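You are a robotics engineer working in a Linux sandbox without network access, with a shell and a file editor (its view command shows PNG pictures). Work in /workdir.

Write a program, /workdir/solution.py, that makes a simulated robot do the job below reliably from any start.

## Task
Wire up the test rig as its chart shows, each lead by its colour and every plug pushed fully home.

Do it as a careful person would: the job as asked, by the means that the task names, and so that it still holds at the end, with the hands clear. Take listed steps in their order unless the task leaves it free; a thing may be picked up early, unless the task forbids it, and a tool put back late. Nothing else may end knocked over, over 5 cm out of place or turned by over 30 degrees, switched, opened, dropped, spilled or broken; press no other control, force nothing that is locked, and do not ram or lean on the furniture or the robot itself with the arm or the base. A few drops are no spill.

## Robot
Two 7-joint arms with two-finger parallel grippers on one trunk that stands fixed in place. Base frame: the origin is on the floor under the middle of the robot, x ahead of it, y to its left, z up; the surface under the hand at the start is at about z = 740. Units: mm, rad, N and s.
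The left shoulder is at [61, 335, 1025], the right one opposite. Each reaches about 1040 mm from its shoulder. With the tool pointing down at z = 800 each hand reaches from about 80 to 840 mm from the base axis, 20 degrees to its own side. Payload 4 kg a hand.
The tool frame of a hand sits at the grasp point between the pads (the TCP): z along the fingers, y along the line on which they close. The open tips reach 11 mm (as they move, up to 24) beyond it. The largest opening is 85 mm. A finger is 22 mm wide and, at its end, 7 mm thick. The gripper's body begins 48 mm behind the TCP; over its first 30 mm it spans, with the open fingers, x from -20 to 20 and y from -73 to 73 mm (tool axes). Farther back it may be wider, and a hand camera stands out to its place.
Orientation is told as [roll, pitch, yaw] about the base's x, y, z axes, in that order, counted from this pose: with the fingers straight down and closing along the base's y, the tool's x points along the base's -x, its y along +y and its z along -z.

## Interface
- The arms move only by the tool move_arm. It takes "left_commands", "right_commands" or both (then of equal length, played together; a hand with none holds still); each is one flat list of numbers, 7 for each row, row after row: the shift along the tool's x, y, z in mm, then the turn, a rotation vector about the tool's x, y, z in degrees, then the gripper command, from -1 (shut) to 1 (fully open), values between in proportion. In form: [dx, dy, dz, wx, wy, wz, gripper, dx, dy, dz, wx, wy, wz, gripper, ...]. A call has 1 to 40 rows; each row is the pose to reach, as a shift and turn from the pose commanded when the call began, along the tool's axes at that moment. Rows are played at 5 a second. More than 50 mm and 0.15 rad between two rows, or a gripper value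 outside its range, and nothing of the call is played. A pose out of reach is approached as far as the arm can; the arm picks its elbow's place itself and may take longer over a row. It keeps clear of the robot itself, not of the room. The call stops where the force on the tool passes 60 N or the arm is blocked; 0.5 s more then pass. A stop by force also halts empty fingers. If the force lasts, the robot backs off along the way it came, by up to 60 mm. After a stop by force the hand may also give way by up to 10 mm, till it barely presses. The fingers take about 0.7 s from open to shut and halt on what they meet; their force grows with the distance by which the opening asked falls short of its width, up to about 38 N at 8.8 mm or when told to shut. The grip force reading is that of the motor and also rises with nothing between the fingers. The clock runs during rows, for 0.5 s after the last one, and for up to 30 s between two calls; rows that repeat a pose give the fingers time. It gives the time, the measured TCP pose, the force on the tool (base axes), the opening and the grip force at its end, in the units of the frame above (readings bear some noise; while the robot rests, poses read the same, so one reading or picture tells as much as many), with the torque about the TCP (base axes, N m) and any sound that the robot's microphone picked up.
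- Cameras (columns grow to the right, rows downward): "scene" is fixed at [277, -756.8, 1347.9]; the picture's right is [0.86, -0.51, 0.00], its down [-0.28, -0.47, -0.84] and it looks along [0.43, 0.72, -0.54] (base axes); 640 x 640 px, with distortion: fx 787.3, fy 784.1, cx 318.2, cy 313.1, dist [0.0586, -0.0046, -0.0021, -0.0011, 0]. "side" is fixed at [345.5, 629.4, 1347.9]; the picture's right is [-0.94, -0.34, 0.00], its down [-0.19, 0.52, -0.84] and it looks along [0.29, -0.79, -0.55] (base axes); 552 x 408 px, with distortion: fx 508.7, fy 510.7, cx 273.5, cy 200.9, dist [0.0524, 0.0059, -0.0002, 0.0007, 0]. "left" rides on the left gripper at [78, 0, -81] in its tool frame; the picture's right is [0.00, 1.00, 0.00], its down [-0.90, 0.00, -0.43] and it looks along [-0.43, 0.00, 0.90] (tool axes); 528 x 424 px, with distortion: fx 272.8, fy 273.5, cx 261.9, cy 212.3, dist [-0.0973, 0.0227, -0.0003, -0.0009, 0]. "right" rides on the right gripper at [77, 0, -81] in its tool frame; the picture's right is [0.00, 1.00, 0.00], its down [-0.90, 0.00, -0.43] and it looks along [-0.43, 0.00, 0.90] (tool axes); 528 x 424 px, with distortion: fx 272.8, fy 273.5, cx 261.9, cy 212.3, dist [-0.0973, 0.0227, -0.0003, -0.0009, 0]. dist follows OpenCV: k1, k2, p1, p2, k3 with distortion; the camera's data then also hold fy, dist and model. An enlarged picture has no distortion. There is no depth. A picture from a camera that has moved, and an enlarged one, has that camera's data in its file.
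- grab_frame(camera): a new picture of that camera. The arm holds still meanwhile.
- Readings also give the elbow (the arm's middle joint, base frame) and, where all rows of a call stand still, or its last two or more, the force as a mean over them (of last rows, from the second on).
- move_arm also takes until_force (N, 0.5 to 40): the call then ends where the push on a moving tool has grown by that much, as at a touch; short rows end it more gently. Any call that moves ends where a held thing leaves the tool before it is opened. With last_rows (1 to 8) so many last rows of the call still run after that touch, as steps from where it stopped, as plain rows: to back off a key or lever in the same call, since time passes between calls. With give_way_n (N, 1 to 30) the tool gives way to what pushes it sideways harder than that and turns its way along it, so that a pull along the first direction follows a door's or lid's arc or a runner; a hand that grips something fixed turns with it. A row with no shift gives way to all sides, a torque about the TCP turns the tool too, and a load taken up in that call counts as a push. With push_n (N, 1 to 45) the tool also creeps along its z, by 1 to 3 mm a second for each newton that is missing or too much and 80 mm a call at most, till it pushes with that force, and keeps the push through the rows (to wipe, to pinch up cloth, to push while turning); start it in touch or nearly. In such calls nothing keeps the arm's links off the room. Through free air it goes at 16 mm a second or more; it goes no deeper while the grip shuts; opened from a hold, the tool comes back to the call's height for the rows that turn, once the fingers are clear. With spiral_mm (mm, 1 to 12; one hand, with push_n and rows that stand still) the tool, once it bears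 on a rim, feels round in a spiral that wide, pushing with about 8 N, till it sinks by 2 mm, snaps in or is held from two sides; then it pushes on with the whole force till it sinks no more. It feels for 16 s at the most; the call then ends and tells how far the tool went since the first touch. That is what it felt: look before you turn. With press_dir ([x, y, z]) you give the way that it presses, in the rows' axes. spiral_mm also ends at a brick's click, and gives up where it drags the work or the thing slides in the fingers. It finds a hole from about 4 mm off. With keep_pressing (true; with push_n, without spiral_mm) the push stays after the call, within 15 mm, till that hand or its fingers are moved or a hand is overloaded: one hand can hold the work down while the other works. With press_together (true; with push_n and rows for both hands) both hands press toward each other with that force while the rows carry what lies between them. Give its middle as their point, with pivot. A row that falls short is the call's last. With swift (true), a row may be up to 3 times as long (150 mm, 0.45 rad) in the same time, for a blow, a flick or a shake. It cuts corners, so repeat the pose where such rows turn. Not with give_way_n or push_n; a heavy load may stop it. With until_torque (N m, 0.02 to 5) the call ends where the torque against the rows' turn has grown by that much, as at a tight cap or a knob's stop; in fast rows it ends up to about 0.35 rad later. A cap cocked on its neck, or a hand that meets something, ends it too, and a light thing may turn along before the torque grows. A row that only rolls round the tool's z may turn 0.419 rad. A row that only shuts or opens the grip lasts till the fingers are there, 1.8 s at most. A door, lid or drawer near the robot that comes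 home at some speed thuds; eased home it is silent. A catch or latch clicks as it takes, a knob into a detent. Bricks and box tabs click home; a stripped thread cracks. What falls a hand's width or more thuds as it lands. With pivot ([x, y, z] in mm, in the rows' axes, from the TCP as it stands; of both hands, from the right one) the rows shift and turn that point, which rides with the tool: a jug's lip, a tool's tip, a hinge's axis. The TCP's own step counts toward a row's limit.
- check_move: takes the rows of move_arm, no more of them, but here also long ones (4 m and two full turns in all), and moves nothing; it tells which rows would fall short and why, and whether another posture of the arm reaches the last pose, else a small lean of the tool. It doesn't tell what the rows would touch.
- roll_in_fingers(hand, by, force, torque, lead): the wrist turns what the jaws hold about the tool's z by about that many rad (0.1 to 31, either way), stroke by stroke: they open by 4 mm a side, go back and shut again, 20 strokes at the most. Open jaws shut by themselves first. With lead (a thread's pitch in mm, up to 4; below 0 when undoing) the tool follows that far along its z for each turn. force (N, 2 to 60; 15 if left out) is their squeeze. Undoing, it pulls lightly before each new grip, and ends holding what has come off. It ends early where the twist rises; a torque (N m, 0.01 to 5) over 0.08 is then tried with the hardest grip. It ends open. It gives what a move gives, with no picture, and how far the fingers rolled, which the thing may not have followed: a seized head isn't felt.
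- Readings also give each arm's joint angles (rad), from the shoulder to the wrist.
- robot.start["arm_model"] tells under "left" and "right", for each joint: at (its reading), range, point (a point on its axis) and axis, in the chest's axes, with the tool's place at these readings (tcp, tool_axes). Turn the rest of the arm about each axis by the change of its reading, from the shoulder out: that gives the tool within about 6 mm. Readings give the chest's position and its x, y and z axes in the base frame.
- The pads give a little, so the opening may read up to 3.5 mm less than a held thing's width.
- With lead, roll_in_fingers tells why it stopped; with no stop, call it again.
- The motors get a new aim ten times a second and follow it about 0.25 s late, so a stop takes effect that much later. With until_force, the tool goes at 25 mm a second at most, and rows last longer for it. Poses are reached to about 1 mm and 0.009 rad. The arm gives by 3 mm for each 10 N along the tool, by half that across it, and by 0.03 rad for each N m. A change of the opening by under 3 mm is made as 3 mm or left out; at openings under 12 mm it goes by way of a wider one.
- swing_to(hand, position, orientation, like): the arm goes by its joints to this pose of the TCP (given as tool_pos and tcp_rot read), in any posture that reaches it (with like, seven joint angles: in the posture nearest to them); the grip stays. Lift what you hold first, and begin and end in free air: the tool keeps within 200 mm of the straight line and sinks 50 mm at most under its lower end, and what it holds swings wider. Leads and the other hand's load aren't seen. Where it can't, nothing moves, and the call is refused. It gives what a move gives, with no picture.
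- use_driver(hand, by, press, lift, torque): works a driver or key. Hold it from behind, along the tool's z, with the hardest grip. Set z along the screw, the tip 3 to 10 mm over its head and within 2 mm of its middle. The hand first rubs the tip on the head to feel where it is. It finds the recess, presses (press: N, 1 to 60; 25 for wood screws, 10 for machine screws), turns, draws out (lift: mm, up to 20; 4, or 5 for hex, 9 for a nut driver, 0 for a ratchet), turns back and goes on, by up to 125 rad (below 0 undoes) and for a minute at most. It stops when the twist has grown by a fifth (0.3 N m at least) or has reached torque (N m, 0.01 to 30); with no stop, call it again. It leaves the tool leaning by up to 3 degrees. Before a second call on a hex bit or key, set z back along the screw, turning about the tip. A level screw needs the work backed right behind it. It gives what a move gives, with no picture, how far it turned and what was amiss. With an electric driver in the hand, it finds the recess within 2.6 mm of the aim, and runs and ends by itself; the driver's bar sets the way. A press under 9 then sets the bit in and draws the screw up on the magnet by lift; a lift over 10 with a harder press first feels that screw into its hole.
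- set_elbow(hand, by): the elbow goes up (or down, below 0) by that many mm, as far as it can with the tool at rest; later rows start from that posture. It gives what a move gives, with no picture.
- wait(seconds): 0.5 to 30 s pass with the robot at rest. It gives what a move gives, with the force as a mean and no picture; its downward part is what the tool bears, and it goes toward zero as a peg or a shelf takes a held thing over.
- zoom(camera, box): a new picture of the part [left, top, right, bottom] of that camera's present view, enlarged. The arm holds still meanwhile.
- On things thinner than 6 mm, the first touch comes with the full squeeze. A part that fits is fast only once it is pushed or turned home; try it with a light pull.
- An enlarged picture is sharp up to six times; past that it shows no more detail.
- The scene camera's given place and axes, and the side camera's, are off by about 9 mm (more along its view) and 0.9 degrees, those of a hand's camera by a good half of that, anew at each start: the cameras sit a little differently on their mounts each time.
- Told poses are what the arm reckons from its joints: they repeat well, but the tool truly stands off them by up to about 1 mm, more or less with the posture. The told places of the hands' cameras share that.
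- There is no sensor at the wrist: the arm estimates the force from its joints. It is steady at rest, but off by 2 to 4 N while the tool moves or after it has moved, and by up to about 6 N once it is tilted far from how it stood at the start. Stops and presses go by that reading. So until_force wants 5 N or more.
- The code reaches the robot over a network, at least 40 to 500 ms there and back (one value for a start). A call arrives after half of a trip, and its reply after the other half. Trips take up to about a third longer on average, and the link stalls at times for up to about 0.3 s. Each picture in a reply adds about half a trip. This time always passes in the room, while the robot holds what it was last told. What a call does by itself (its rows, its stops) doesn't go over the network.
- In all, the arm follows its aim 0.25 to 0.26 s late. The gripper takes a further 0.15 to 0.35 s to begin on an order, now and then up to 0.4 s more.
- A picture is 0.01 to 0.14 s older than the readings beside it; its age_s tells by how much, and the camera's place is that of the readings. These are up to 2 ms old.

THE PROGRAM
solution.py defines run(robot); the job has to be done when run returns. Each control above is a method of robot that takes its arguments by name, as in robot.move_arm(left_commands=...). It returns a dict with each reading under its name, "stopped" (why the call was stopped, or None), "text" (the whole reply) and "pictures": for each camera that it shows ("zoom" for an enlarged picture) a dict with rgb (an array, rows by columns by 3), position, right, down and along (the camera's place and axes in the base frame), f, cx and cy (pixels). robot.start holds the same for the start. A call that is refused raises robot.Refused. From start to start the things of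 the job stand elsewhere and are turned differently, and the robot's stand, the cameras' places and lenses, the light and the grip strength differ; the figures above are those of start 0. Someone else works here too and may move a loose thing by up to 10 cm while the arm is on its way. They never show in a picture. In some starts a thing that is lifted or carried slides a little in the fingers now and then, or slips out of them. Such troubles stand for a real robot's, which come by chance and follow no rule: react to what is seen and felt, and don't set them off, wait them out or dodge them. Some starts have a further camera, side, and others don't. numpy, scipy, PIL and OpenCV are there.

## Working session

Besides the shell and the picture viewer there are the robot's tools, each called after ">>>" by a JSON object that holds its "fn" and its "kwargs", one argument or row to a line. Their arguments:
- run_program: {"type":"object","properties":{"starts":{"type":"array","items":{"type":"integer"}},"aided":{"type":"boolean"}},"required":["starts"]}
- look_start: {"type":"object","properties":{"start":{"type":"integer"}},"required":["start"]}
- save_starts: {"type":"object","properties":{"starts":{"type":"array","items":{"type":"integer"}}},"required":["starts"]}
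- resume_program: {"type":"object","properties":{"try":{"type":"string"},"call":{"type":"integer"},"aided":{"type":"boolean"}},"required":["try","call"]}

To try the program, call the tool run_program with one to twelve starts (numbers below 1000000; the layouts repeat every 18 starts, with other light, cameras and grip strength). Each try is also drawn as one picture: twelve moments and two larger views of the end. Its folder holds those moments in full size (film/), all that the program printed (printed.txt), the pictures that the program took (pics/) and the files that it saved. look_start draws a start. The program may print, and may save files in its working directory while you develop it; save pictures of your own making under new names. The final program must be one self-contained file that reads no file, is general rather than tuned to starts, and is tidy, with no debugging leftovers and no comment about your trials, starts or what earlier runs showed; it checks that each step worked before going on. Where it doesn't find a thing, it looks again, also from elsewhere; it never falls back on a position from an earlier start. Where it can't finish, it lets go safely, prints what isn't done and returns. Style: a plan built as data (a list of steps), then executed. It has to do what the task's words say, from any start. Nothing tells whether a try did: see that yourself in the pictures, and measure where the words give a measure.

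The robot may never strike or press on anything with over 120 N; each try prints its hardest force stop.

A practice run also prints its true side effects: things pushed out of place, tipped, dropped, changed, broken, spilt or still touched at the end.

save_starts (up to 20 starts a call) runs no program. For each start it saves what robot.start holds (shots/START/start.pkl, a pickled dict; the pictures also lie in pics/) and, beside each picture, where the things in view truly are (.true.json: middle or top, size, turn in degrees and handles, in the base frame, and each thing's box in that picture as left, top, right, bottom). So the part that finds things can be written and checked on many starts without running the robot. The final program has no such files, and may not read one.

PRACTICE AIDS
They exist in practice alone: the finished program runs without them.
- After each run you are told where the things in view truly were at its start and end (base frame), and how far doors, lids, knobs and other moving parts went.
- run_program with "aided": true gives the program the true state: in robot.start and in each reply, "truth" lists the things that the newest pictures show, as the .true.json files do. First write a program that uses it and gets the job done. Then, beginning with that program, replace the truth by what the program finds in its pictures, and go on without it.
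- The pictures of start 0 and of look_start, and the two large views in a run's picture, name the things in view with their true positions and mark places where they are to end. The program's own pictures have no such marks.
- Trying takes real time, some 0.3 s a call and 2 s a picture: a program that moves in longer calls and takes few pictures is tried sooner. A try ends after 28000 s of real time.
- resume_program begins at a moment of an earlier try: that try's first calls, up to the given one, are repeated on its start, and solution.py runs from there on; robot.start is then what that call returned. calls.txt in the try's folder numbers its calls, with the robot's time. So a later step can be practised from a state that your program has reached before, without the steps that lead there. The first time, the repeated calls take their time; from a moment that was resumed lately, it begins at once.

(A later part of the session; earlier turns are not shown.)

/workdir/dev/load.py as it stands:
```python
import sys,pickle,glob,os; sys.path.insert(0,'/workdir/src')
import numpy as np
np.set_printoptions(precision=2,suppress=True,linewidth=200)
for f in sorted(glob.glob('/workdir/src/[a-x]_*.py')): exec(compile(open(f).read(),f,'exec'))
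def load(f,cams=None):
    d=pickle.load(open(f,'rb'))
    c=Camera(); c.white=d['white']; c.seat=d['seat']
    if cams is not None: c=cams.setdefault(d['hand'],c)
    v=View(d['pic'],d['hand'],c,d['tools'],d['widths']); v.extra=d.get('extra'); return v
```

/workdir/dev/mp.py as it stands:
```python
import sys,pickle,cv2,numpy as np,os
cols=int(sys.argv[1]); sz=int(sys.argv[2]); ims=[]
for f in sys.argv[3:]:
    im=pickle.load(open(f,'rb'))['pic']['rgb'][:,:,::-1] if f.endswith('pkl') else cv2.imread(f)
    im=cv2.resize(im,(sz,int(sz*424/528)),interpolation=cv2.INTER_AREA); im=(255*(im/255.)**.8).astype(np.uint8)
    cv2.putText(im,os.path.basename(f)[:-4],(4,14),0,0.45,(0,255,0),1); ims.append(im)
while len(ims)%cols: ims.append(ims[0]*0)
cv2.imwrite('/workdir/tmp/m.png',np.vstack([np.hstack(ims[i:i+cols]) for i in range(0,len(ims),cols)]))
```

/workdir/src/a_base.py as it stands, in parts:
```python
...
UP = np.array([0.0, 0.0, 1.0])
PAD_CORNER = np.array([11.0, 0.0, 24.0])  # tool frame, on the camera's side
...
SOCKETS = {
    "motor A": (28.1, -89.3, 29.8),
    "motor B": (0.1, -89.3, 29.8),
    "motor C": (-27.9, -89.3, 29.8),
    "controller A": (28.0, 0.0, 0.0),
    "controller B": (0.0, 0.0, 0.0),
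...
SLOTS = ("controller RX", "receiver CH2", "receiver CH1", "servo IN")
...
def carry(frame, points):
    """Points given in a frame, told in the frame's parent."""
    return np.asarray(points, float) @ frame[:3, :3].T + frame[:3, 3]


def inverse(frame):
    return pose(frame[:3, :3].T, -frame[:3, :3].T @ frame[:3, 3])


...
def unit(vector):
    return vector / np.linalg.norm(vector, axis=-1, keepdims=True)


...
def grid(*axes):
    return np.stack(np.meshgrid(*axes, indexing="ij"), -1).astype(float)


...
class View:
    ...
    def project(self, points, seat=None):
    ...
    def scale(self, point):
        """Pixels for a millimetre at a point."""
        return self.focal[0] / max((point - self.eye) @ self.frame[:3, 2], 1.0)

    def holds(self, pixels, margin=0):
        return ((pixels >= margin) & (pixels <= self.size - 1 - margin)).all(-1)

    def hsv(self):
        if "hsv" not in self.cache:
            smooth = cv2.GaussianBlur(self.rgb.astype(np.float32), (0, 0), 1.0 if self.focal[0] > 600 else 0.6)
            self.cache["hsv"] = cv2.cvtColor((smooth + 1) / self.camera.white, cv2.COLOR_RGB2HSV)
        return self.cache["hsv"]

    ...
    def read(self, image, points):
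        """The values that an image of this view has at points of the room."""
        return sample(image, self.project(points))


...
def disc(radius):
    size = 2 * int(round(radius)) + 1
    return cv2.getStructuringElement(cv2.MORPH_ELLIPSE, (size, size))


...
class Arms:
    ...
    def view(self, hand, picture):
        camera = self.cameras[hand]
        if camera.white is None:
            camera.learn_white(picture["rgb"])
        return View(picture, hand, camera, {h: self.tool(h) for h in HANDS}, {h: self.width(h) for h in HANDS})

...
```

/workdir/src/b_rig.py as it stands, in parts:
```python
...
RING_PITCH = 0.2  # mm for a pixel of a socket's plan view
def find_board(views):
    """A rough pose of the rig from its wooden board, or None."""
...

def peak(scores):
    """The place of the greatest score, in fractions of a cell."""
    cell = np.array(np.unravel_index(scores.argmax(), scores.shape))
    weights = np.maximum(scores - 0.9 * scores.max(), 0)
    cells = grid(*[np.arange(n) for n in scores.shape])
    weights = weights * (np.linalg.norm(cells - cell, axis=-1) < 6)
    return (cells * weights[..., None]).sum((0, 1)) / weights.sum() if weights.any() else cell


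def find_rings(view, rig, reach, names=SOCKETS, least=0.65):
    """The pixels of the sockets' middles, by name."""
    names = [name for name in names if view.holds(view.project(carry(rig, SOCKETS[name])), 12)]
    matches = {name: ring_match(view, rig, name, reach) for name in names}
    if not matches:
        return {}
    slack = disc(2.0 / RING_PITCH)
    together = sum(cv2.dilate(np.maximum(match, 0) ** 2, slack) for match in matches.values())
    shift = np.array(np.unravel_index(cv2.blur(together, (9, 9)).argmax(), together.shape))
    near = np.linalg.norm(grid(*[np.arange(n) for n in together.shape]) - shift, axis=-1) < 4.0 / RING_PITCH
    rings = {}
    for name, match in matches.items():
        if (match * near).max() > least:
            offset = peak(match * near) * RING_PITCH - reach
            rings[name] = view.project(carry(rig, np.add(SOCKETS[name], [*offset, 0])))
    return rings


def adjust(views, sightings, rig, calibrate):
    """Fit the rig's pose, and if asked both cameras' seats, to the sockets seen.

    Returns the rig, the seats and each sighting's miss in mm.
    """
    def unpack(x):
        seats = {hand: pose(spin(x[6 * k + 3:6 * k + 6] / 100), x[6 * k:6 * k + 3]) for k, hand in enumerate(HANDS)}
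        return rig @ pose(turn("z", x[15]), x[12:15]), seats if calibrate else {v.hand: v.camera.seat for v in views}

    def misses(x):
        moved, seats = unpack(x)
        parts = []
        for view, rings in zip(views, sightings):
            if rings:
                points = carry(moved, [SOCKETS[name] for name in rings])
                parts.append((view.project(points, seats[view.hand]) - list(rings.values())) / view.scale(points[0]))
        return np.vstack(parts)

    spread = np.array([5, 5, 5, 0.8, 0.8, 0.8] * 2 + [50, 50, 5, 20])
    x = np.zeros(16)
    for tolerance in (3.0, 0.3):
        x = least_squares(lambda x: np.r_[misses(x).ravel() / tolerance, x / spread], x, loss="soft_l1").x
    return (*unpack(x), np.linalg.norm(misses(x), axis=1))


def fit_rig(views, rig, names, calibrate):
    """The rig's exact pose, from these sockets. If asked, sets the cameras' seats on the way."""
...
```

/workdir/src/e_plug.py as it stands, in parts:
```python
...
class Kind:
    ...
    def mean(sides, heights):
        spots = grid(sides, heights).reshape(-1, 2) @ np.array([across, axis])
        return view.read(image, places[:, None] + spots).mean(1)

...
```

View /workdir/tmp/m.png

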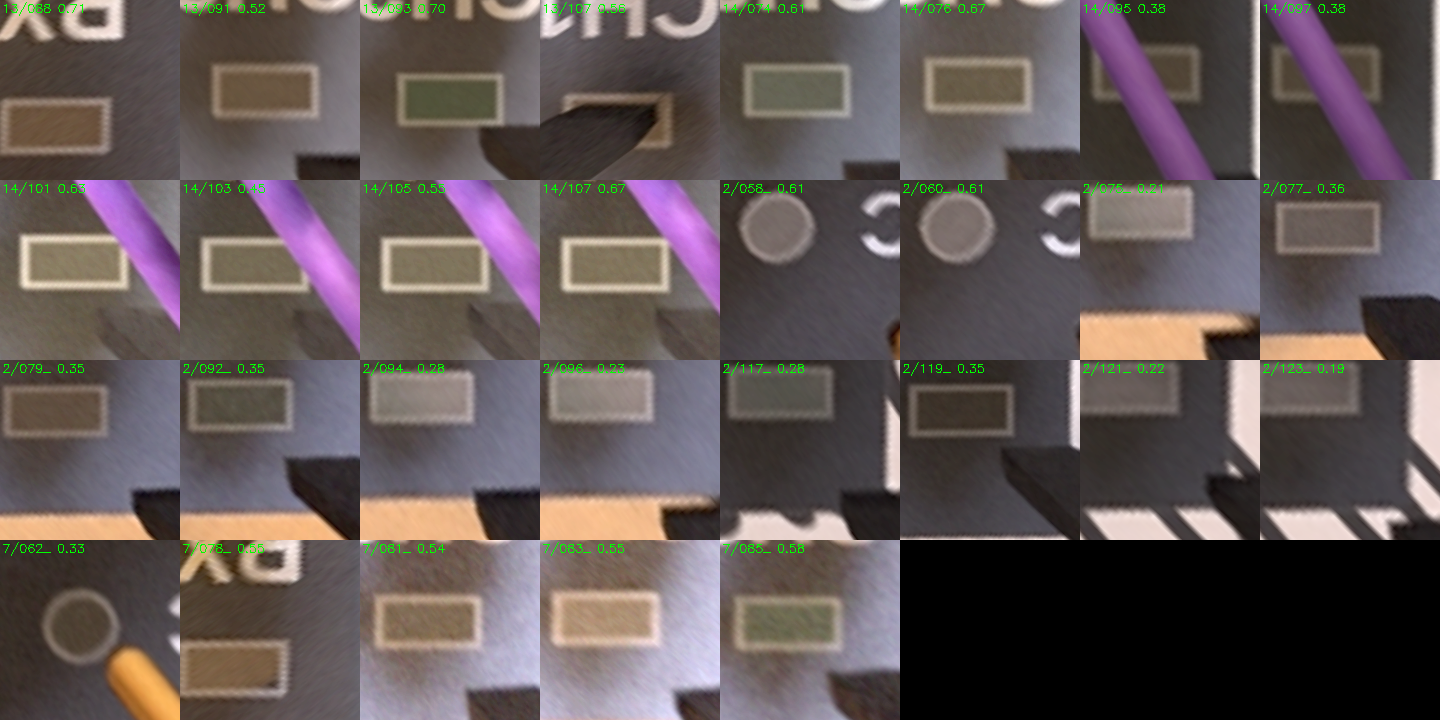

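```bash
cd /workdir/dev; cat > t_ring4.py <<'EOF'
from load import *
def fine(image):
    return np.clip(image - cv2.GaussianBlur(image, (0, 0), SG / RING_PITCH), -CL, CL)
def ring_template(slot, inside):
    x, y = np.moveaxis(grid(*[np.arange(-40, 41) * RING_PITCH] * 2), -1, 0)
    outside = np.maximum(np.abs(x) - 2.3, np.abs(y) - 5.0) if slot else np.hypot(x, y) - 3.4
    rim = np.exp(-0.5 * (outside / 0.4) ** 2)
    t = fine((0.5*(rim + inside * (1 - rim) * (outside < 0))).astype(np.float32))
    return t[22:-22, 8:-8] if slot else t[16:-16, 16:-16]
def match(view, rig, name, reach):
    templates = [ring_template(name in SLOTS, inside) for inside in (0.0, 0.7)]
    spans = [(np.arange(n + 2 * round(reach / RING_PITCH)) - (n - 1) / 2) * RING_PITCH - reach for n in templates[0].shape]
    spans = [s - s.mean() for s in spans]
    plane = carry(rig, grid(*spans, [0])[:, :, 0] + SOCKETS[name])
    patch = fine(np.log(view.read(view.hsv()[..., 2], plane) + 0.03))
    return np.max([cv2.matchTemplate(patch, t, cv2.TM_CCOEFF_NORMED) for t in templates], axis=0)
data=[]
for f in sorted(glob.glob('/workdir/runs/014_start*/*plugin[LR]*.pkl')):
    v=load(f); e=v.extra; hand='left' if 'pluginL' in f else 'right'
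    name=e['sockets'][hand]; P=carry(e['rig'],SOCKETS[name])
    if np.linalg.norm(v.project(P+16*UP)-v.size/2)>120 or v.scale(P)<2.5: continue
    if np.linalg.norm((carry(v.tools[hand],PAD_CORNER)-P))>45: continue
    data.append((f,v,name,P,v.hand==hand))
print(len(data))
for SG,CL in ((1.0,.15),(0.7,.1),(1.0,.08),(1.5,.15),(0.7,.05)):
    res=[]
    for f,v,name,P,own in data:
        m=match(v,v.extra['rig'],name,12.0); s=unit(P-v.eye)
        sh=grid(*[np.arange(n)*RING_PITCH-12 for n in m.shape],[0])[:,:,0]; ac=np.linalg.norm(np.cross(sh,s),axis=-1)
        m=m*(ac<4.5); c=np.unravel_index(m.argmax(),m.shape); far=np.linalg.norm(np.cross(sh-sh[c],s),axis=-1)>1.3
        res.append((m.max(),(m*far).max(),own,name in SLOTS,ac[c]))
    res=np.array(res)
    for own in (0,1):
        for slot in (0,1):
            r=res[(res[:,2]==own)&(res[:,3]==slot)]; print(SG,CL,'own' if own else 'obs','slot' if slot else 'round',len(r),'best',np.percentile(r[:,0],[0,5,25,50]),'second',np.percentile(r[:,1],[50,95,100]),'off',np.percentile(r[:,4],[50,90,100]))
EOF
python3 t_ring4.py
```

```text
220
1.0 0.15 obs round 74 best [0.82 0.86 0.88 0.89] second [0.23 0.32 0.37] off [0.77 1.63 2.29]
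1.0 0.15 obs slot 36 best [0.5  0.56 0.85 0.88] second [0.54 0.58 0.6 ] off [1.3  2.74 3.26]
1.0 0.15 own round 74 best [0.82 0.85 0.9  0.92] second [0.25 0.3  0.33] off [0.83 1.54 1.96]
1.0 0.15 own slot 36 best [0.43 0.45 0.54 0.7 ] second [0.41 0.52 0.53] off [0.69 1.26 1.84]
0.7 0.1 obs round 74 best [0.82 0.82 0.84 0.86] second [0.21 0.26 0.3 ] off [0.77 1.63 2.29]
0.7 0.1 obs slot 36 best [0.51 0.54 0.84 0.87] second [0.56 0.6  0.6 ] off [1.3  2.74 3.26]
0.7 0.1 own round 74 best [0.76 0.81 0.88 0.9 ] second [0.22 0.27 0.32] off [0.83 1.58 1.96]
0.7 0.1 own slot 36 best [0.42 0.43 0.53 0.68] second [0.4  0.55 0.56] off [0.69 1.27 1.84]
1.0 0.08 obs round 74 best [0.8  0.84 0.86 0.87] second [0.26 0.35 0.43] off [0.77 1.63 2.29]
1.0 0.08 obs slot 36 best [0.48 0.54 0.84 0.87] second [0.53 0.56 0.56] off [1.3  2.74 3.26]
1.0 0.08 own round 74 best [0.78 0.82 0.88 0.9 ] second [0.26 0.31 0.36] off [0.84 1.58 1.96]
1.0 0.08 own slot 36 best [0.39 0.4  0.52 0.67] second [0.39 0.5  0.53] off [0.69 1.25 1.84]
1.5 0.15 obs round 74 best [0.79 0.87 0.89 0.91] second [0.3  0.41 0.47] off [0.78 1.63 2.29]
1.5 0.15 obs slot 36 best [0.45 0.58 0.84 0.86] second [0.5  0.55 0.57] off [1.3  2.73 3.26]
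1.5 0.15 own round 74 best [0.83 0.86 0.9  0.92] second [0.3  0.38 0.39] off [0.83 1.58 1.96]
1.5 0.15 own slot 36 best [0.37 0.38 0.48 0.71] second [0.41 0.51 0.53] off [0.78 1.77 3.75]
0.7 0.05 obs round 74 best [0.77 0.79 0.81 0.83] second [0.23 0.29 0.33] off [0.78 1.63 2.29]
0.7 0.05 obs slot 36 best [0.5  0.53 0.82 0.86] second [0.54 0.57 0.58] off [1.3  2.74 3.26]
0.7 0.05 own round 74 best [0.7  0.77 0.85 0.87] second [0.23 0.28 0.32] off [0.83 1.58 1.96]
0.7 0.05 own slot 36 best [0.4  0.41 0.53 0.66] second [0.4  0.52 0.53] off [0.69 1.34 1.84]
```

```bash
cd /workdir/dev; sed -i '/^for SG,CL/,$d' t_ring4.py; cat > t_ring5.py <<'EOF'
exec(open('t_ring4.py').read()); SG,CL=1.0,.15
ims=[]
for f,v,name,P,own in data:
    if not own or name not in SLOTS: continue
    m=match(v,v.extra['rig'],name,12.0); s=unit(P-v.eye)
    sh=grid(*[np.arange(n)*RING_PITCH-12 for n in m.shape],[0])[:,:,0]; ac=np.linalg.norm(np.cross(sh,s),axis=-1); m=m*(ac<4.5); c=np.unravel_index(m.argmax(),m.shape)
    plane=carry(v.extra['rig'],grid(np.arange(-12,12,.15),np.arange(-12,12,.15),[0])[:,:,0]+SOCKETS[name]); p=v.read(v.rgb,plane)[:,:,::-1]; p=(255*(p/max(p.max(),1))**.8).astype(np.uint8)
    cv2.circle(p,(int((sh[c][1]+12)/.15),int((sh[c][0]+12)/.15)),2,(0,0,255),-1)
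    cv2.putText(p,'%s %.2f e%.0f'%(f[23:29],m.max(),-np.degrees(np.arcsin(s[2]))),(2,12),0,.4,(0,255,0)); ims.append(p)
while len(ims)%9: ims.append(ims[0]*0)
cv2.imwrite('/workdir/tmp/m.png',np.vstack([np.hstack(ims[i:i+9]) for i in range(0,len(ims),9)]))
EOF
python3 t_ring5.py
```

```text
220
```

View /workdir/tmp/m.png

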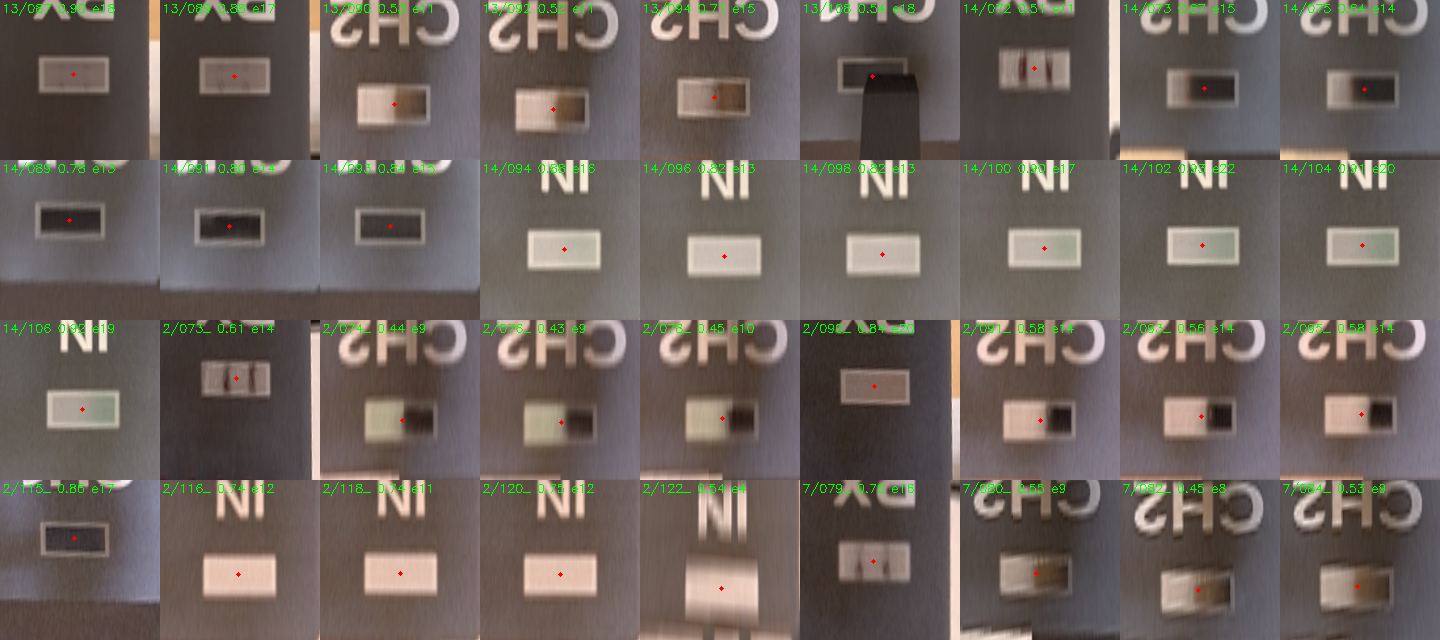

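```bash
cd /workdir; python3 - <<'EOF'
import re
s=open('src/b_rig.py').read()
a=s.index('def ring_template'); b=s.index('def peak(')
s=s[:a]+'''def fine_detail(plan):
    return np.clip(plan - cv2.GaussianBlur(plan, (0, 0), 1.0 / RING_PITCH), -0.15, 0.15)


def ring_template(slot, inside):
    x, y = np.moveaxis(grid(*[np.arange(-40, 41) * RING_PITCH] * 2), -1, 0)
    outside = np.maximum(np.abs(x) - 2.3, np.abs(y) - 5.0) if slot else np.hypot(x, y) - 3.4
    rim = np.exp(-0.5 * (outside / 0.4) ** 2)
    template = fine_detail(0.5 * (rim + inside * (1 - rim) * (outside < 0)).astype(np.float32))
    return template[22:-22, 8:-8] if slot else template[16:-16, 16:-16]


def ring_match(view, rig, name, shifts):
    """How well a socket's light rim fits at each shift of a grid. Seen from low down, its inside gleams."""
    templates = [ring_template(name in SLOTS, inside) for inside in (0.0, 0.7)]
    spans = [(np.arange(n + len(shifts) - 1) - (n + len(shifts) - 2) / 2) * RING_PITCH for n in templates[0].shape]
    plane = carry(rig, grid(*spans, [0])[:, :, 0] + SOCKETS[name])
    patch = fine_detail(np.log(view.read(view.hsv()[..., 2], plane) + 0.03))
    return np.max([cv2.matchTemplate(patch, template, cv2.TM_CCOEFF_NORMED) for template in templates], axis=0)


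'''+s[b:]
a=s.index('def find_rings'); b=s.index('def adjust(')
s=s[:a]+'''def find_rings(view, rig, reach, names=SOCKETS, least=0.68):
    """The pixels of the sockets' middles, by name; they are sought within reach across the line of sight."""
    names = [name for name in names if view.holds(view.project(carry(rig, SOCKETS[name])), 12)]
    if not names:
        return {}
    sight = unit(carry(inverse(rig), view.eye) - np.mean([SOCKETS[name] for name in names], axis=0))
    half = round(min(reach / sight[2], reach + 8) / RING_PITCH)
    shifts = grid(*[np.arange(-half, half + 1) * RING_PITCH] * 2, [0])[:, :, 0]
    allowed = np.linalg.norm(np.cross(shifts, sight), axis=-1) < reach
    matches = {name: np.maximum(ring_match(view, rig, name, shifts), 0) * allowed for name in names}
    together = sum(cv2.dilate(match ** 2, disc(2.0 / RING_PITCH)) for match in matches.values())
    common = shifts[np.unravel_index(cv2.blur(together, (9, 9)).argmax(), together.shape)]
    near = np.linalg.norm(shifts - common, axis=-1) < 4.0
    return {name: view.project(carry(rig, SOCKETS[name] + np.r_[(peak(match * near) - half) * RING_PITCH, 0]))
            for name, match in matches.items() if (match * near).max() > least}


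'''+s[b:]
open('src/b_rig.py','w').write(s)
EOF
cat dev/t_rig2.py; cat > dev/t_rig3.py <<'EOF'
from load import *
import time
for d in sorted(glob.glob('/workdir/runs/014_start*')):
    cams={}; fs=sorted(glob.glob(d+'/*surveyrig*.pkl'))[:10]; V=[load(f,cams) for f in fs]
    old=load(sorted(glob.glob(d+'/*pluginR*.pkl'))[0]).extra['rig']; t=time.time()
    rig0=find_board(V[:2]); rig=fit_rig(V[2:],rig0,list(SOCKETS),True); t=time.time()-t
    S=[find_rings(v,rig,3.0) for v in V[2:]]; mi=adjust(V[2:],S,rig,False)[2]
    offs={'own':[], 'obs':[]}
    for f in sorted(glob.glob(d+'/*plugin[LR]*.pkl')):
        v=load(f,cams); e=v.extra; hand='left' if 'pluginL' in f else 'right'; name=e['sockets'][hand]; P=carry(rig,SOCKETS[name])
        if np.linalg.norm(v.project(P+16*UP)-v.size/2)>120 or v.scale(P)<2.5 or np.linalg.norm((carry(v.tools[hand],PAD_CORNER)-P))>45: continue
        r=find_rings(v,rig,4.5,[name],.42)
        offs['own' if v.hand==hand else 'obs'].append(np.linalg.norm(r[name]-v.project(P))/v.scale(P) if r else np.nan)
    print(d[18:],rig[:3,3],old[:3,3],'n',[len(s) for s in S],'miss %.2f %.2f'%(np.median(mi),mi.max()),'t %.1f'%t,{k:'%.1f %.1f'%(np.mean(o),np.max(o)) for k,o in offs.items()})
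EOF
cd dev; python3 t_rig3.py; grep -h pressed ../runs/014_start*/printed.txt | sort | uniq -c
```

```text
from load import *
import time
for d in sorted(glob.glob('/workdir/runs/013_*')+glob.glob('/workdir/runs/009_*')):
    cams={}
    if '009' in d: w=[load(f,cams) for f in sorted(glob.glob(d+'/w_*.pkl'))]; vs=[load(f,cams) for f in sorted(glob.glob(d+'/s?_*.pkl'))]
    else: a=[load(f,cams) for f in sorted(glob.glob(d+'/*surveyrig*.pkl'))]; w,vs=a[:-8],a[-8:]
    for c in cams.values(): c.seat=np.eye(4)
    t0=time.time(); rig=fit_rig(vs,find_board(w),list(SOCKETS),True); S=[find_rings(v,rig,3.0) for v in vs]
    _,seats,m=adjust(vs,S,rig,True); print(d[14:],rig[:3,3],[len(s) for s in S],np.percentile(m,[50,90,100]),'%.1fs'%(time.time()-t0),end=' ')
    r2=fit_rig(vs,find_board(w),['receiver CH1','servo IN'],False); print((r2-rig)[:3,3],end=' ')
    if '013' in d:
        cv=[load(f,cams) for f in sorted(glob.glob(d+'/*readwiring*.pkl'))]; ch=find_chart(cv,rig); T=TableMap(w+cv,rig,ch,(640,-30),(340,520))
        print([T.clear_spot([rig[0,3]-190,s*130,740])[:2] for s in (1,-1)])
    else: print()
for kind,z in ((ROUND,132),(FLAT,124)):
    for hy in (45,40):
        hang=tool_at(aim(hy,30,20),HUB+turn('z',hy)@[-15,0,z])
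        print(kind.flat,hy,[round(hands_gap(hang,pose(upright(-y),HUB+turn('z',-45)@[0,dy,dz])@grip_on(kind))) for y in (45,58) for dy,dz in ((0,0),(-15,10),(-35,10))])
holder=pose(upright(-45),HUB)@grip_on(ROUND); toward=-turn('z',45)[:,0]
for y,l in ((58,44),(52,45),(48,45)):
    g=pose(upright(y,UP+.22*toward),HUB+45*toward-58*UP)@grip_on(ROUND,l); print(y,l,hands_gap(holder,g),hands_gap(holder,backed(g,75)))
start1 [715.78 -45.64 788.6 ] [715.77 -45.67 788.68] n [7, 7, 7, 7, 4, 6, 7, 7] miss 0.21 0.84 t 1.1 {'own': '1.0 1.8', 'obs': '1.3 1.7'}
start12 [613.99   4.28 789.67] [614.01   4.22 789.8 ] n [6, 7, 7, 7, 6, 7, 7, 7] miss 0.35 1.26 t 1.0 {'own': '1.0 1.1', 'obs': '1.1 1.3'}
start13 [715.64 -96.37 790.69] [715.66 -96.4  790.77] n [6, 7, 7, 6, 6, 7, 7, 7] miss 0.31 1.15 t 0.9 {'own': '1.3 2.1', 'obs': '0.9 2.1'}
start14 [ 614.71 -145.17  789.53] [ 614.74 -145.24  789.73] n [6, 7, 7, 7, 4, 7, 7, 7] miss 0.11 0.47 t 1.0 {'own': '0.7 1.8', 'obs': '0.8 1.4'}
start16 [615.95   4.86 788.94] [615.92   4.9  789.02] n [6, 7, 6, 7, 4, 7, 4, 7] miss 0.17 0.40 t 0.9 {'own': '0.5 0.6', 'obs': '0.3 0.4'}
start2 [664.54 -45.6  789.65] [664.53 -45.68 789.8 ] n [7, 7, 7, 7, 4, 7, 6, 7] miss 0.31 1.22 t 1.0 {'own': '0.6 1.3', 'obs': '2.0 3.3'}
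start3 [664.08 -44.6  789.05] [664.1  -44.66 789.14] n [6, 7, 7, 7, 5, 7, 7, 7] miss 0.34 1.03 t 1.0 {'own': '0.9 1.1', 'obs': '1.0 1.5'}
start4 [664.44 -45.93 789.21] [664.48 -46.03 789.27] n [6, 7, 7, 7, 4, 7, 6, 7] miss 0.25 0.65 t 1.0 {'own': '0.7 1.1', 'obs': '0.6 1.0'}
start5 [665.46 -94.9  789.1 ] [665.41 -94.91 789.18] n [6, 7, 7, 7, 4, 7, 7, 7] miss 0.23 0.51 t 1.0 {'own': '0.8 1.0', 'obs': '0.4 0.5'}
start6 [664.11   4.23 789.56] [664.15   4.17 789.65] n [7, 7, 7, 6, 4, 7, 5, 7] miss 0.19 0.66 t 1.0 {'own': '0.9 1.5', 'obs': '1.1 1.7'}
start7 [614.33 -95.71 788.74] [614.33 -95.71 788.75] n [7, 7, 7, 7, 5, 7, 7, 7] miss 0.26 0.87 t 1.0 {'own': '0.9 1.5', 'obs': '1.3 2.1'}
start8 [615.08   4.83 789.27] [615.12   4.68 789.48] n [6, 7, 7, 7, 4, 7, 6, 7] miss 0.36 0.74 t 0.9 {'own': '0.2 0.5', 'obs': '0.8 1.4'}
      4     pressed False 10
      1     pressed False 6
      2     pressed False 9
      4     pressed True 10
     16     pressed True 11
      8     pressed True 12
      6     pressed True 13
     11     pressed True 14
     17     pressed True 15
      5     pressed True 16
      2     pressed True 17
      1     pressed True 18
      1     pressed True 20
      1     pressed True 7
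      1     pressed True 8
      3     pressed True 9
```

```bash
cd /workdir; cat > dev/t_top.py <<'EOF'
from load import *
ims=[]
for d in sys.argv[1:]:
    cams={}; V=[load(f) for f in sorted(glob.glob('/workdir/runs/%s/*.pkl'%d))[:2]]
    pl=grid(np.arange(930,330,-1.5),np.arange(480,-520,-1.5),[742])[:,:,0]
    L,R=[v.read(v.rgb,pl) for v in V]; im=np.where((pl[...,1:2]>0),L,R)[:,:,::-1].copy(); im=(255*(im/im.max())**.8).astype(np.uint8); cv2.putText(im,d,(4,14),0,.5,(0,255,0)); ims.append(im)
while len(ims)%3: ims.append(ims[0]*0)
cv2.imwrite('/workdir/tmp/m.png',np.vstack([np.hstack(ims[i:i+3]) for i in range(0,len(ims),3)]))
EOF
cd dev; python3 t_top.py 014_start5 014_start7 014_start12 014_start13 014_start16 014_start6
```

```text
(no output)
```

View /workdir/tmp/m.png

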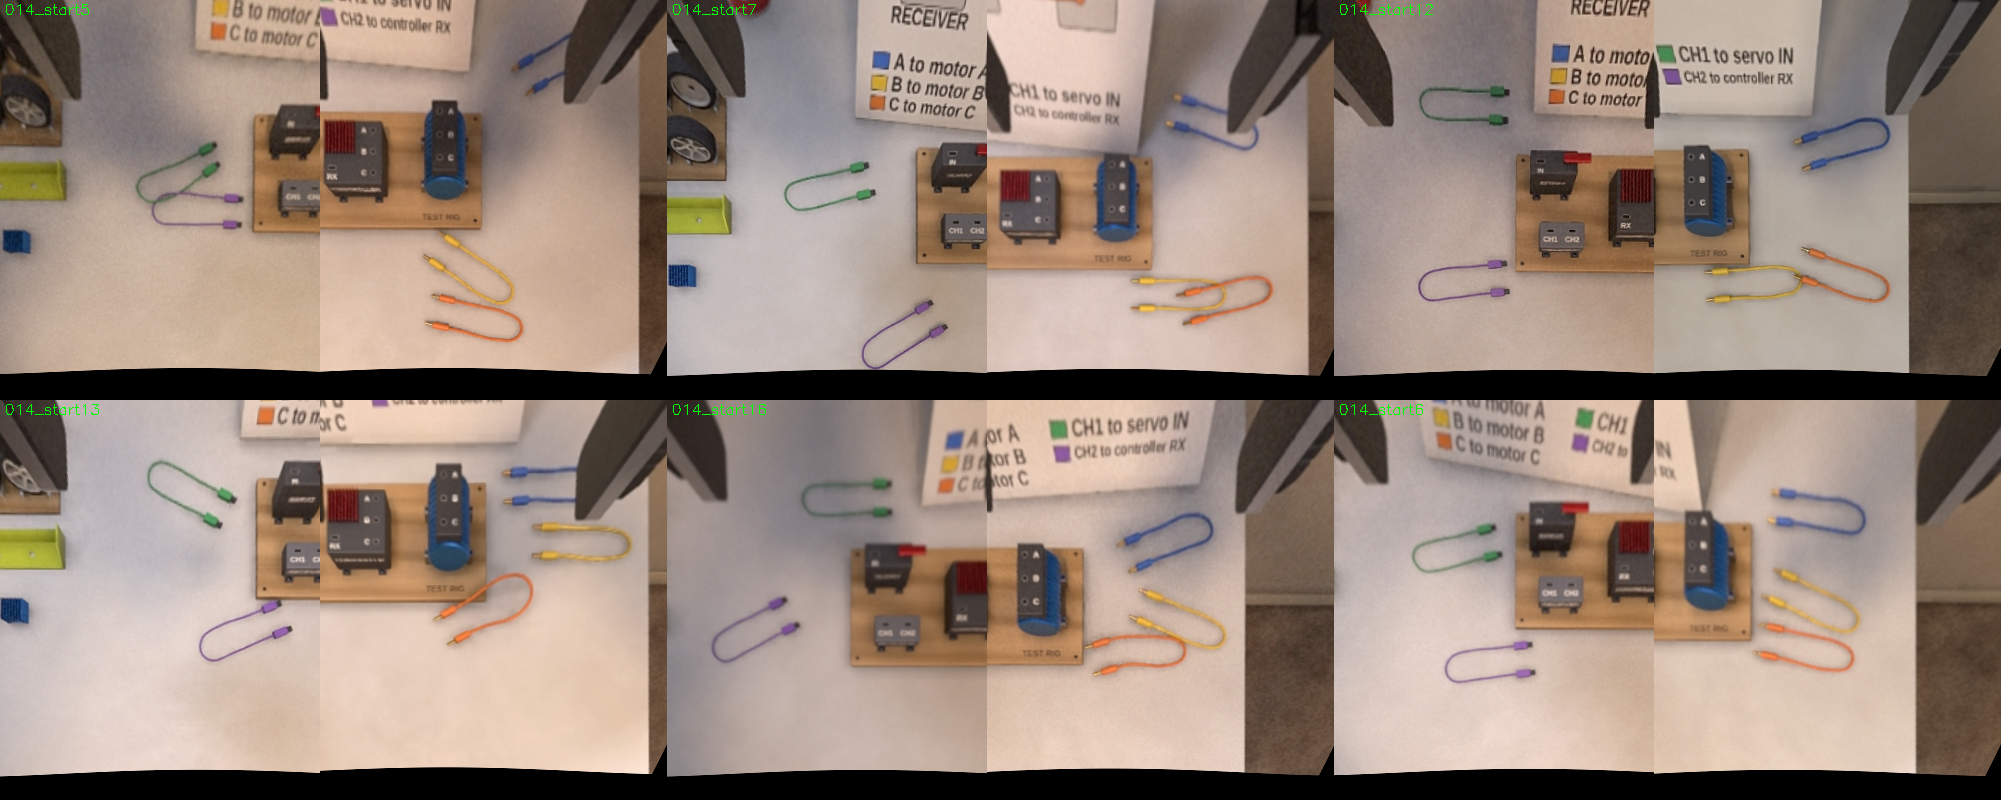

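```bash
cd /workdir; grep -n "left the tool" runs/01[34]*/printed.txt | grep "! c" | cut -c1-170; grep -n "slipped\|sits badly" runs/01[34]*/printed.txt | cut -c1-150; grep -B16 -A32 -m1 "left the tool" runs/014_start4/printed.txt | cut -c1-210
```

```text
runs/014_start16/printed.txt:80:      ! c121 ['stopped in row 3 (left hand): the held thing left the tool; the commanded pose is now the measured one']
runs/014_start4/printed.txt:30:      ! c46 ['stopped in row 4 (left hand): the held thing left the tool; the commanded pose is now the measured one']
runs/013_start0/printed.txt:220:setback: the purple plug sits badly in the left hand
runs/014_start13/printed.txt:261:setback: the green plug sits badly in the right hand
runs/014_start13/printed.txt:430:  632s measureplugs: the green plug sits badly in the right hand
runs/014_start2/printed.txt:427:setback: the green plug sits badly in the right hand
runs/014_start2/printed.txt:511:  864s measureplugs: the green plug sits badly in the right hand
      ! c24 ["stopped in row 10 (right hand): the force on the tool changed by as much as was asked; the commanded pose now lies on the row's line, as far along as the tool got"]
    grip right 0 -> 3.6 corner [ 797.7 -405.1  740.1]
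    margins [((0.03, 7), 1440), ((0.12, 7), 1208)]
[36 s c27 p14] take_first blue [] w 25.6 3.6
    p15 plugs [(array([ 0.8, -4.1, -2.2]), 'tilt', array([-2.3,  5. , 56.7]), 'yaw 4', 'err', array([ 0.6, -0.7,  1.3])), (array([ -2.7, -43. ,   8.2]), 'tilt', array([-2.1,  5.1, 56.7]), 'yaw -4', 'err', array
    p16 plugs [(array([-0.8,  0.5,  0.3]), 'tilt', array([-2.9,  5.4, 56.7]), 'yaw 2', 'err', array([-0.4, -0.3,  1.6]))] true 
    grip left 0 -> 10.4 corner [ 538.7   -2.2 1036.5]
    grip right 26.0 -> 26.4 corner [ 528.5   -8.3 1160.5]
    margins [((0.28, 7), 1410), ((0.09, 7), 1378)]
[50 s c36 p16] take_second blue [] w 10.4 26.4
    p17 plugs [(array([ 4.5,  0.5, -7.3]), 'tilt', array([-13.8,   3.3,  55.2]), 'yaw 11', 'err', array([-0.4, -0.9,  0. ]))] true 
    p18 plugs [(array([ 0.9, -0.1, -0.3]), 'tilt', array([-12.7,   4.3,  55.4]), 'yaw 10', 'err', array([ 0.5, -0.9, -0.3]))] true 
    p19 plugs [(array([-1.6,  0.2,  0.5]), 'tilt', array([-12.3,   4.7,  55.4]), 'yaw -10', 'err', array([-1.1, -0.7,  0.2]))] true 
    grip right 0 -> 10.0 corner [508.6 -28.1 970.4]
    margins [((0.46, 7), 1417), ((0.05, 7), 1420)]
[63 s c45 p19] measure_plugs blue [] w 10.4 10.0
      ! c46 ['stopped in row 4 (left hand): the held thing left the tool; the commanded pose is now the measured one']
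    MOVE stopped in row 4 (left hand): the held thing left the tool; the commanded pose is now the measured one measure_plugs 1292 [('left', array([-1.6, -0.5, -0.5]), 386, array([-0.5,  0.4, -1.1,  2. ,  0.9, 
setback: stopped in row 4 (left hand): the held thing left the tool; the commanded pose is now the measured one
[64 s c46 p19] take_stock  [] w 0.0 10.0
    grip left 26.0 -> 26.0 corner [ 542.2   54.2 1024.1]
    margins [((0.36, 7), 1417), ((0.41, 7), 1408)]
[68 s c48 p19] take_second blue [] w 26.0 10.0
    p20 plugs [(array([53.6, 42. ,  8.1]), 'tilt', array([-8.7, 21.1, 52.2]), 'yaw -5', 'err', array([ 0.9, -0.4,  1.2]))] true 
    p21 plugs [(array([-1.4,  1.1,  0.3]), 'tilt', array([ 5.7, 22.6, 52. ]), 'yaw -2', 'err', array([-0.4,  0.3,  1.4]))] true 
    gap 5.8
    grip left 0 -> 10.4 corner [575.   18.5 987.6]
    margins [((0.21, 4), 1202), ((0.43, 7), 1403)]
[78 s c55 p21] measure_plugs blue [] w 10.4 10.0
    held left corner [-1.1 -0.1  7.9] lean 49.2 agree ['51/62', '49/70'] err [ 0.7 -1.   1.3]
    held right corner [1.2 1.  5.8] lean 44.1 agree ['50/61', '62/81'] err [ 0.5 -2.   1.4]
    margins [((0.57, 4), 1378), ((0.41, 7), 1408)]
[80 s c60 p25] plug_in blue ['right'] w 10.4 10.0
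    rings 2
    held right corner [1.5 1.5 5.8] lean 44.2 agree ['46/55', '63/80'] err [-0.7 -1.6  0.6]
      ! c77 ['heard: snap']
        tip [ 0.4 -0.6 -9.2] rot [ 0.1 -0.4 -0.2] F [-0.4 -0.7 14.2] cmd [-1.9  0.8 -8.4] 10.0
        tip [  0.2  -0.5 -13.5] rot [-0.3  0.1  0.2] F [1.3 0.7 1.8] cmd [-2.7  1.  -9. ] 10.0
    pressed True 11
    grip right 16.8 -> 17.2 corner [ 692.8 -133.5  824. ]
    margins [((0.75, 4), 1287), ((0.53, 7), 1339)]
[103 s c80 p28] plug_in blue ['left'] w 10.4 17.2
    rings 2
    held left corner [-0.4  0.   7.8] lean 52.2 agree ['50/64', '52/59'] err [-0.3 -1.   0.6]
      ! c99 ['heard: snap']
        tip [ 1.1 -0.3 -8.5] rot [-0.1 -0.5 -0.3] F [-0.2  3.6 16.1] cmd [-1.5  0.5 -9.4] 10.4
        tip [  0.8  -0.2 -13.2] rot [-0.3 -0.2 -0.2] F [4.  0.  3.1] cmd [-2.6  0.7 -9.5] 10.4
    pressed True 15
    grip left 16.8 -> 17.2 corner [691.8 -46.3 797.3]
```

```bash
cd /workdir; grep -h "held \(left\|right\)" runs/014_start*/printed.txt | wc -l; for s in 1 2 3 4 5 6 7 8 12 13 14 16; do echo "== $s"; awk '/^\[/{step=$5" "$6" "$7} /held (left|right)/{print step, $0}' runs/014_start$s/printed.txt | sed -E 's/agree.*//; s/ +/ /g' | python3 -c "
import sys,re,numpy as np
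last={}
for l in sys.stdin:
    m=re.search(r'^(\w+) (\w+) .*held (\w+) corner \[(.*?)\] lean (\S+)',l); k=(m[2],m[3]); v=np.r_[[float(x) for x in m[4].split()],float(m[5])]
    if m[1]=='measure_plugs':
        if abs(v[0]-.5)>2.5 or abs(v[2]-7)>2.5: print('  measure',k,v)
    elif k in last and (np.abs(v-last[k])>[1.6,1.5,1.5,5]).any(): print('  ',m[1],k,last[k],'->',v)
    last[k]=v
"; done
```

```text
212
== 1
  measure ('yellow', 'left') [ 5.7 -0.2  8.  52.6]
== 2
  measure ('blue', 'right') [ 5.2  2.2  6.5 44.9]
  measure ('yellow', 'left') [-2.6 -0.   7.4 52.5]
  measure ('yellow', 'right') [ 3.8  1.8  5.  44.9]
   plug_in ('yellow', 'left') [-2.6 -0.   7.4 52.5] -> [-0.9  0.5  7.8 53.2]
   plug_in ('purple', 'left') [ 0.3  0.   7.2 57.2] -> [ 2.7 -0.7  8.8 56.1]
   plug_in ('purple', 'left') [ 2.7 -0.7  8.8 56.1] -> [ 1.7 -0.7  7.2 59.7]
  measure ('purple', 'left') [-2.6 -0.1  6.8 51.6]
   plug_in ('green', 'left') [-1.5 -0.1  8.2 55.3] -> [ 1.  -0.3  8.5 62.6]
  measure ('green', 'right') [ 9.2  1.7  5.8 26.8]
== 3
== 4
  measure ('orange', 'left') [-0.5 -0.5  9.8 53.5]
== 5
  measure ('orange', 'left') [-2.3 -0.6 10.7 52.6]
   plug_in ('orange', 'right') [-0.8  2.8  7.6 38.5] -> [-1.1  1.1  7.8 39.3]
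== 6
== 7
  measure ('blue', 'left') [-0.1  0.3 10.  52.3]
  measure ('orange', 'right') [-2.1  0.7  7.5 45.1]
== 8
== 12
  measure ('orange', 'left') [-1.2 -0.2 11.3 52.1]
== 13
  measure ('blue', 'left') [-3.7  0.1  9.1 53.4]
  measure ('yellow', 'left') [-4.4 -0.2 10.8 52.3]
  measure ('yellow', 'right') [ 1.7  2.6  9.6 41.2]
  measure ('purple', 'left') [-2.4 -0.1  7.4 56. ]
   plug_in ('purple', 'right') [ 2.3  2.9  6.7 53.8] -> [ 0.4  1.2  6.8 54.3]
   plug_in ('purple', 'left') [-2.4 -0.1  7.4 56. ] -> [-0.7  0.5  8.  55.5]
   plug_in ('green', 'right') [ 1.4  2.7  6.3 52.9] -> [-0.4  2.1 13.5 54.6]
  measure ('green', 'right') [ 2.3  2.5 14.  53.7]
== 14
   plug_in ('green', 'right') [-0.5  1.2  6.  54.6] -> [-2.3  1.5  6.7 53.4]
   plug_in ('green', 'right') [-2.3  1.5  6.7 53.4] -> [-1.1 -0.1  6.  52.1]
   plug_in ('green', 'left') [ 1.2 -0.5  5.8 53.4] -> [-0.5  0.4  7.  56.9]
   plug_in ('green', 'left') [-0.5  0.4  7.  56.9] -> [ 1.4  0.1  6.4 52.4]
== 16
  measure ('blue', 'left') [-2.1 -0.9  8.7 54.8]
```

```bash
cd /workdir; grep -A22 "pick_up purple" runs/014_start5/printed.txt | head -24 | cut -c1-170; grep -A24 -m1 "pick_up yellow" runs/014_start7/printed.txt | cut -c1-170; ls runs/014_start5 | grep -E "purple|green" | head -8; python3 dev/mp.py 4 480 $(ls runs/014_start5/*purple_{pick,takef}*.pkl | head -4) $(ls runs/014_start7/*yellow_{pick,takef}*.pkl | head -6)  $(ls runs/014_start7/*orange_pick*.pkl | head -2)
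```

```text
[302 s c245 p58] pick_up purple [] w 16.7 16.7
    line 279 grips [(5, 15), (10, 15), (10, 29)]
    cord shift [1.  0.5 0. ] at [610.4 239.1 742. ]
      ! c251 ["stopped in row 9 (left hand): the force on the tool changed by as much as was asked; the commanded pose now lies on the row's line, as far along as the too
    grip left 0 -> 1.1 corner [605.4 254.1 739.9]
    margins [((0.14, 7), 1316), ((0.59, 4), 1372)]
[318 s c254 p60] take_first purple [] w 1.1 26.0
    p61 plugs [(array([ 0.8,  0.7, -6.2]), 'tilt', array([-5. , -2.8, 56.7]), 'yaw 6', 'err', array([-0.4, -0.3,  0.3])), (array([-2.1, 31.6,  1.5]), 'tilt', array([-5.3,
    p62 plugs [(array([ 2.1,  0.3, -0.5]), 'tilt', array([-4.4, -3.4, 56.7]), 'yaw 3', 'err', array([ 1.1, -0.8, -0.2]))] true 
    grip right 0 -> 11.2 corner [ 540.9    2.8 1029.5]
    grip left 26.0 -> 25.6 corner [ 527.7   11.1 1153.9]
    margins [((-0.0, 7), 1395), ((0.43, 4), 1344)]
[333 s c263 p62] take_second purple [] w 25.6 11.2
    p63 plugs [(array([-12.5,   4.4,  -4. ]), 'tilt', array([-2.2,  5.6, 56.7]), 'yaw 0', 'err', array([0.1, 0.5, 0.5]))] true 
    p64 plugs [(array([ 3.3, -1.7, -0.6]), 'tilt', array([-2.6,  6.9, 56.5]), 'yaw -10', 'err', array([1. , 0.5, 0.9]))] true 
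    grip left 0 -> 10.8 corner [544.    6.9 924.3]
    margins [((0.31, 4), 1381), ((0.11, 1), 1326)]
[345 s c270 p64] measure_plugs purple [] w 10.8 11.2
    held left corner [-0.6 -0.7  6.7] lean 54.4 agree ['50/68', '40/65'] err [0.8 0.4 0.5]
    held right corner [0.6 2.6 5.2] lean 51.1 agree ['31/56', '63/85'] err [ 0.6 -1.2 -0. ]
    margins [((0.48, 4), 1435), ((0.42, 4), 1380)]
[348 s c275 p68] plug_in purple ['right'] w 10.8 11.2
      ! c276 ['right hand out of reach, approached as far as the arm can: row 6 (row 6: joint 1 at its end (1 is at the shoulder); short by 16.0 mm and 0.087 rad)']
[92 s c93 p28] pick_up yellow [] w 16.8 16.8
    line 311 grips [(100, 0), (105, 0), (105, -16)]
    cord shift [ 1.  -0.5  0. ] at [ 491.2 -342.9  742. ]
      ! c99 ["stopped in row 9 (right hand): the force on the tool changed by as much as was asked; the commanded pose now lies on the row's line, as far along as the too
    grip right 0 -> 0.3 corner [ 491.4 -357.   743. ]
setback: the fingers did not get the yellow cord
[104 s c100 p30] take_stock  [] w 25.5 0.3
    grip right 26.0 -> 26.4 corner [ 491.7 -357.9  741.9]
    margins [((-0.02, 7), 1322), ((0.38, 4), 1312)]
[110 s c103 p30] pick_up yellow [] w 25.5 26.4
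    line 293 grips [(100, -10), (105, -10), (105, -23)]
    cord shift [ 0.5 -0.5  0. ] at [ 493.8 -346.2  742. ]
      ! c109 ["stopped in row 9 (right hand): the force on the tool changed by as much as was asked; the commanded pose now lies on the row's line, as far along as the to
    grip right 0 -> 1.7 corner [ 491.1 -360.5  742.3]
    margins [((0.65, 4), 1324), ((0.39, 4), 1325)]
[123 s c112 p32] take_first yellow [] w 25.5 1.7
    p33 plugs [(array([ 5.6, 30. ,  8.5]), 'tilt', array([-1.7, -6.1, 56.6]), 'yaw -12', 'err', array([1.9, 0.5, 0.9])), (array([ -6.9, -18.7,  -2.8]), 'tilt', array([-4.
    p34 plugs [(array([0.2, 0.3, 0.8]), 'tilt', array([-3.9, -6.7, 56.5]), 'yaw 2', 'err', array([-0.5,  1.4,  1.8]))] true 
    grip left 0 -> 9.9 corner [ 564.5   17.1 1046.8]
    grip right 26.0 -> 25.5 corner [ 528.5   -8.8 1160.4]
    margins [((0.53, 4), 1302), ((0.22, 7), 1351)]
[135 s c121 p34] take_second yellow [] w 9.9 25.5
    p35 plugs [(array([ -5.8,   4.3, -19.8]), 'tilt', array([-13.2,   4.4,  55.3]), 'yaw 24', 'err', array([-1.8, -0.3,  0.5]))] true 
    p36 plugs [(array([ 0.6, -0.1, -0.3]), 'tilt', array([-12.5,   6.1,  55.3]), 'yaw 9', 'err', array([-1.2, -0.1,  0.2]))] true 
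    grip right 0 -> 9.9 corner [500.  -33.8 957.5]
059_purple_pickup_left.pkl
060_purple_pickup_left.pkl
061_purple_takefirst_right.pkl
062_purple_takefirst_right.pkl
063_purple_takesecond_left.pkl
064_purple_takesecond_left.pkl
065_purple_measureplugs_left.pkl
066_purple_measureplugs_right.pkl
```

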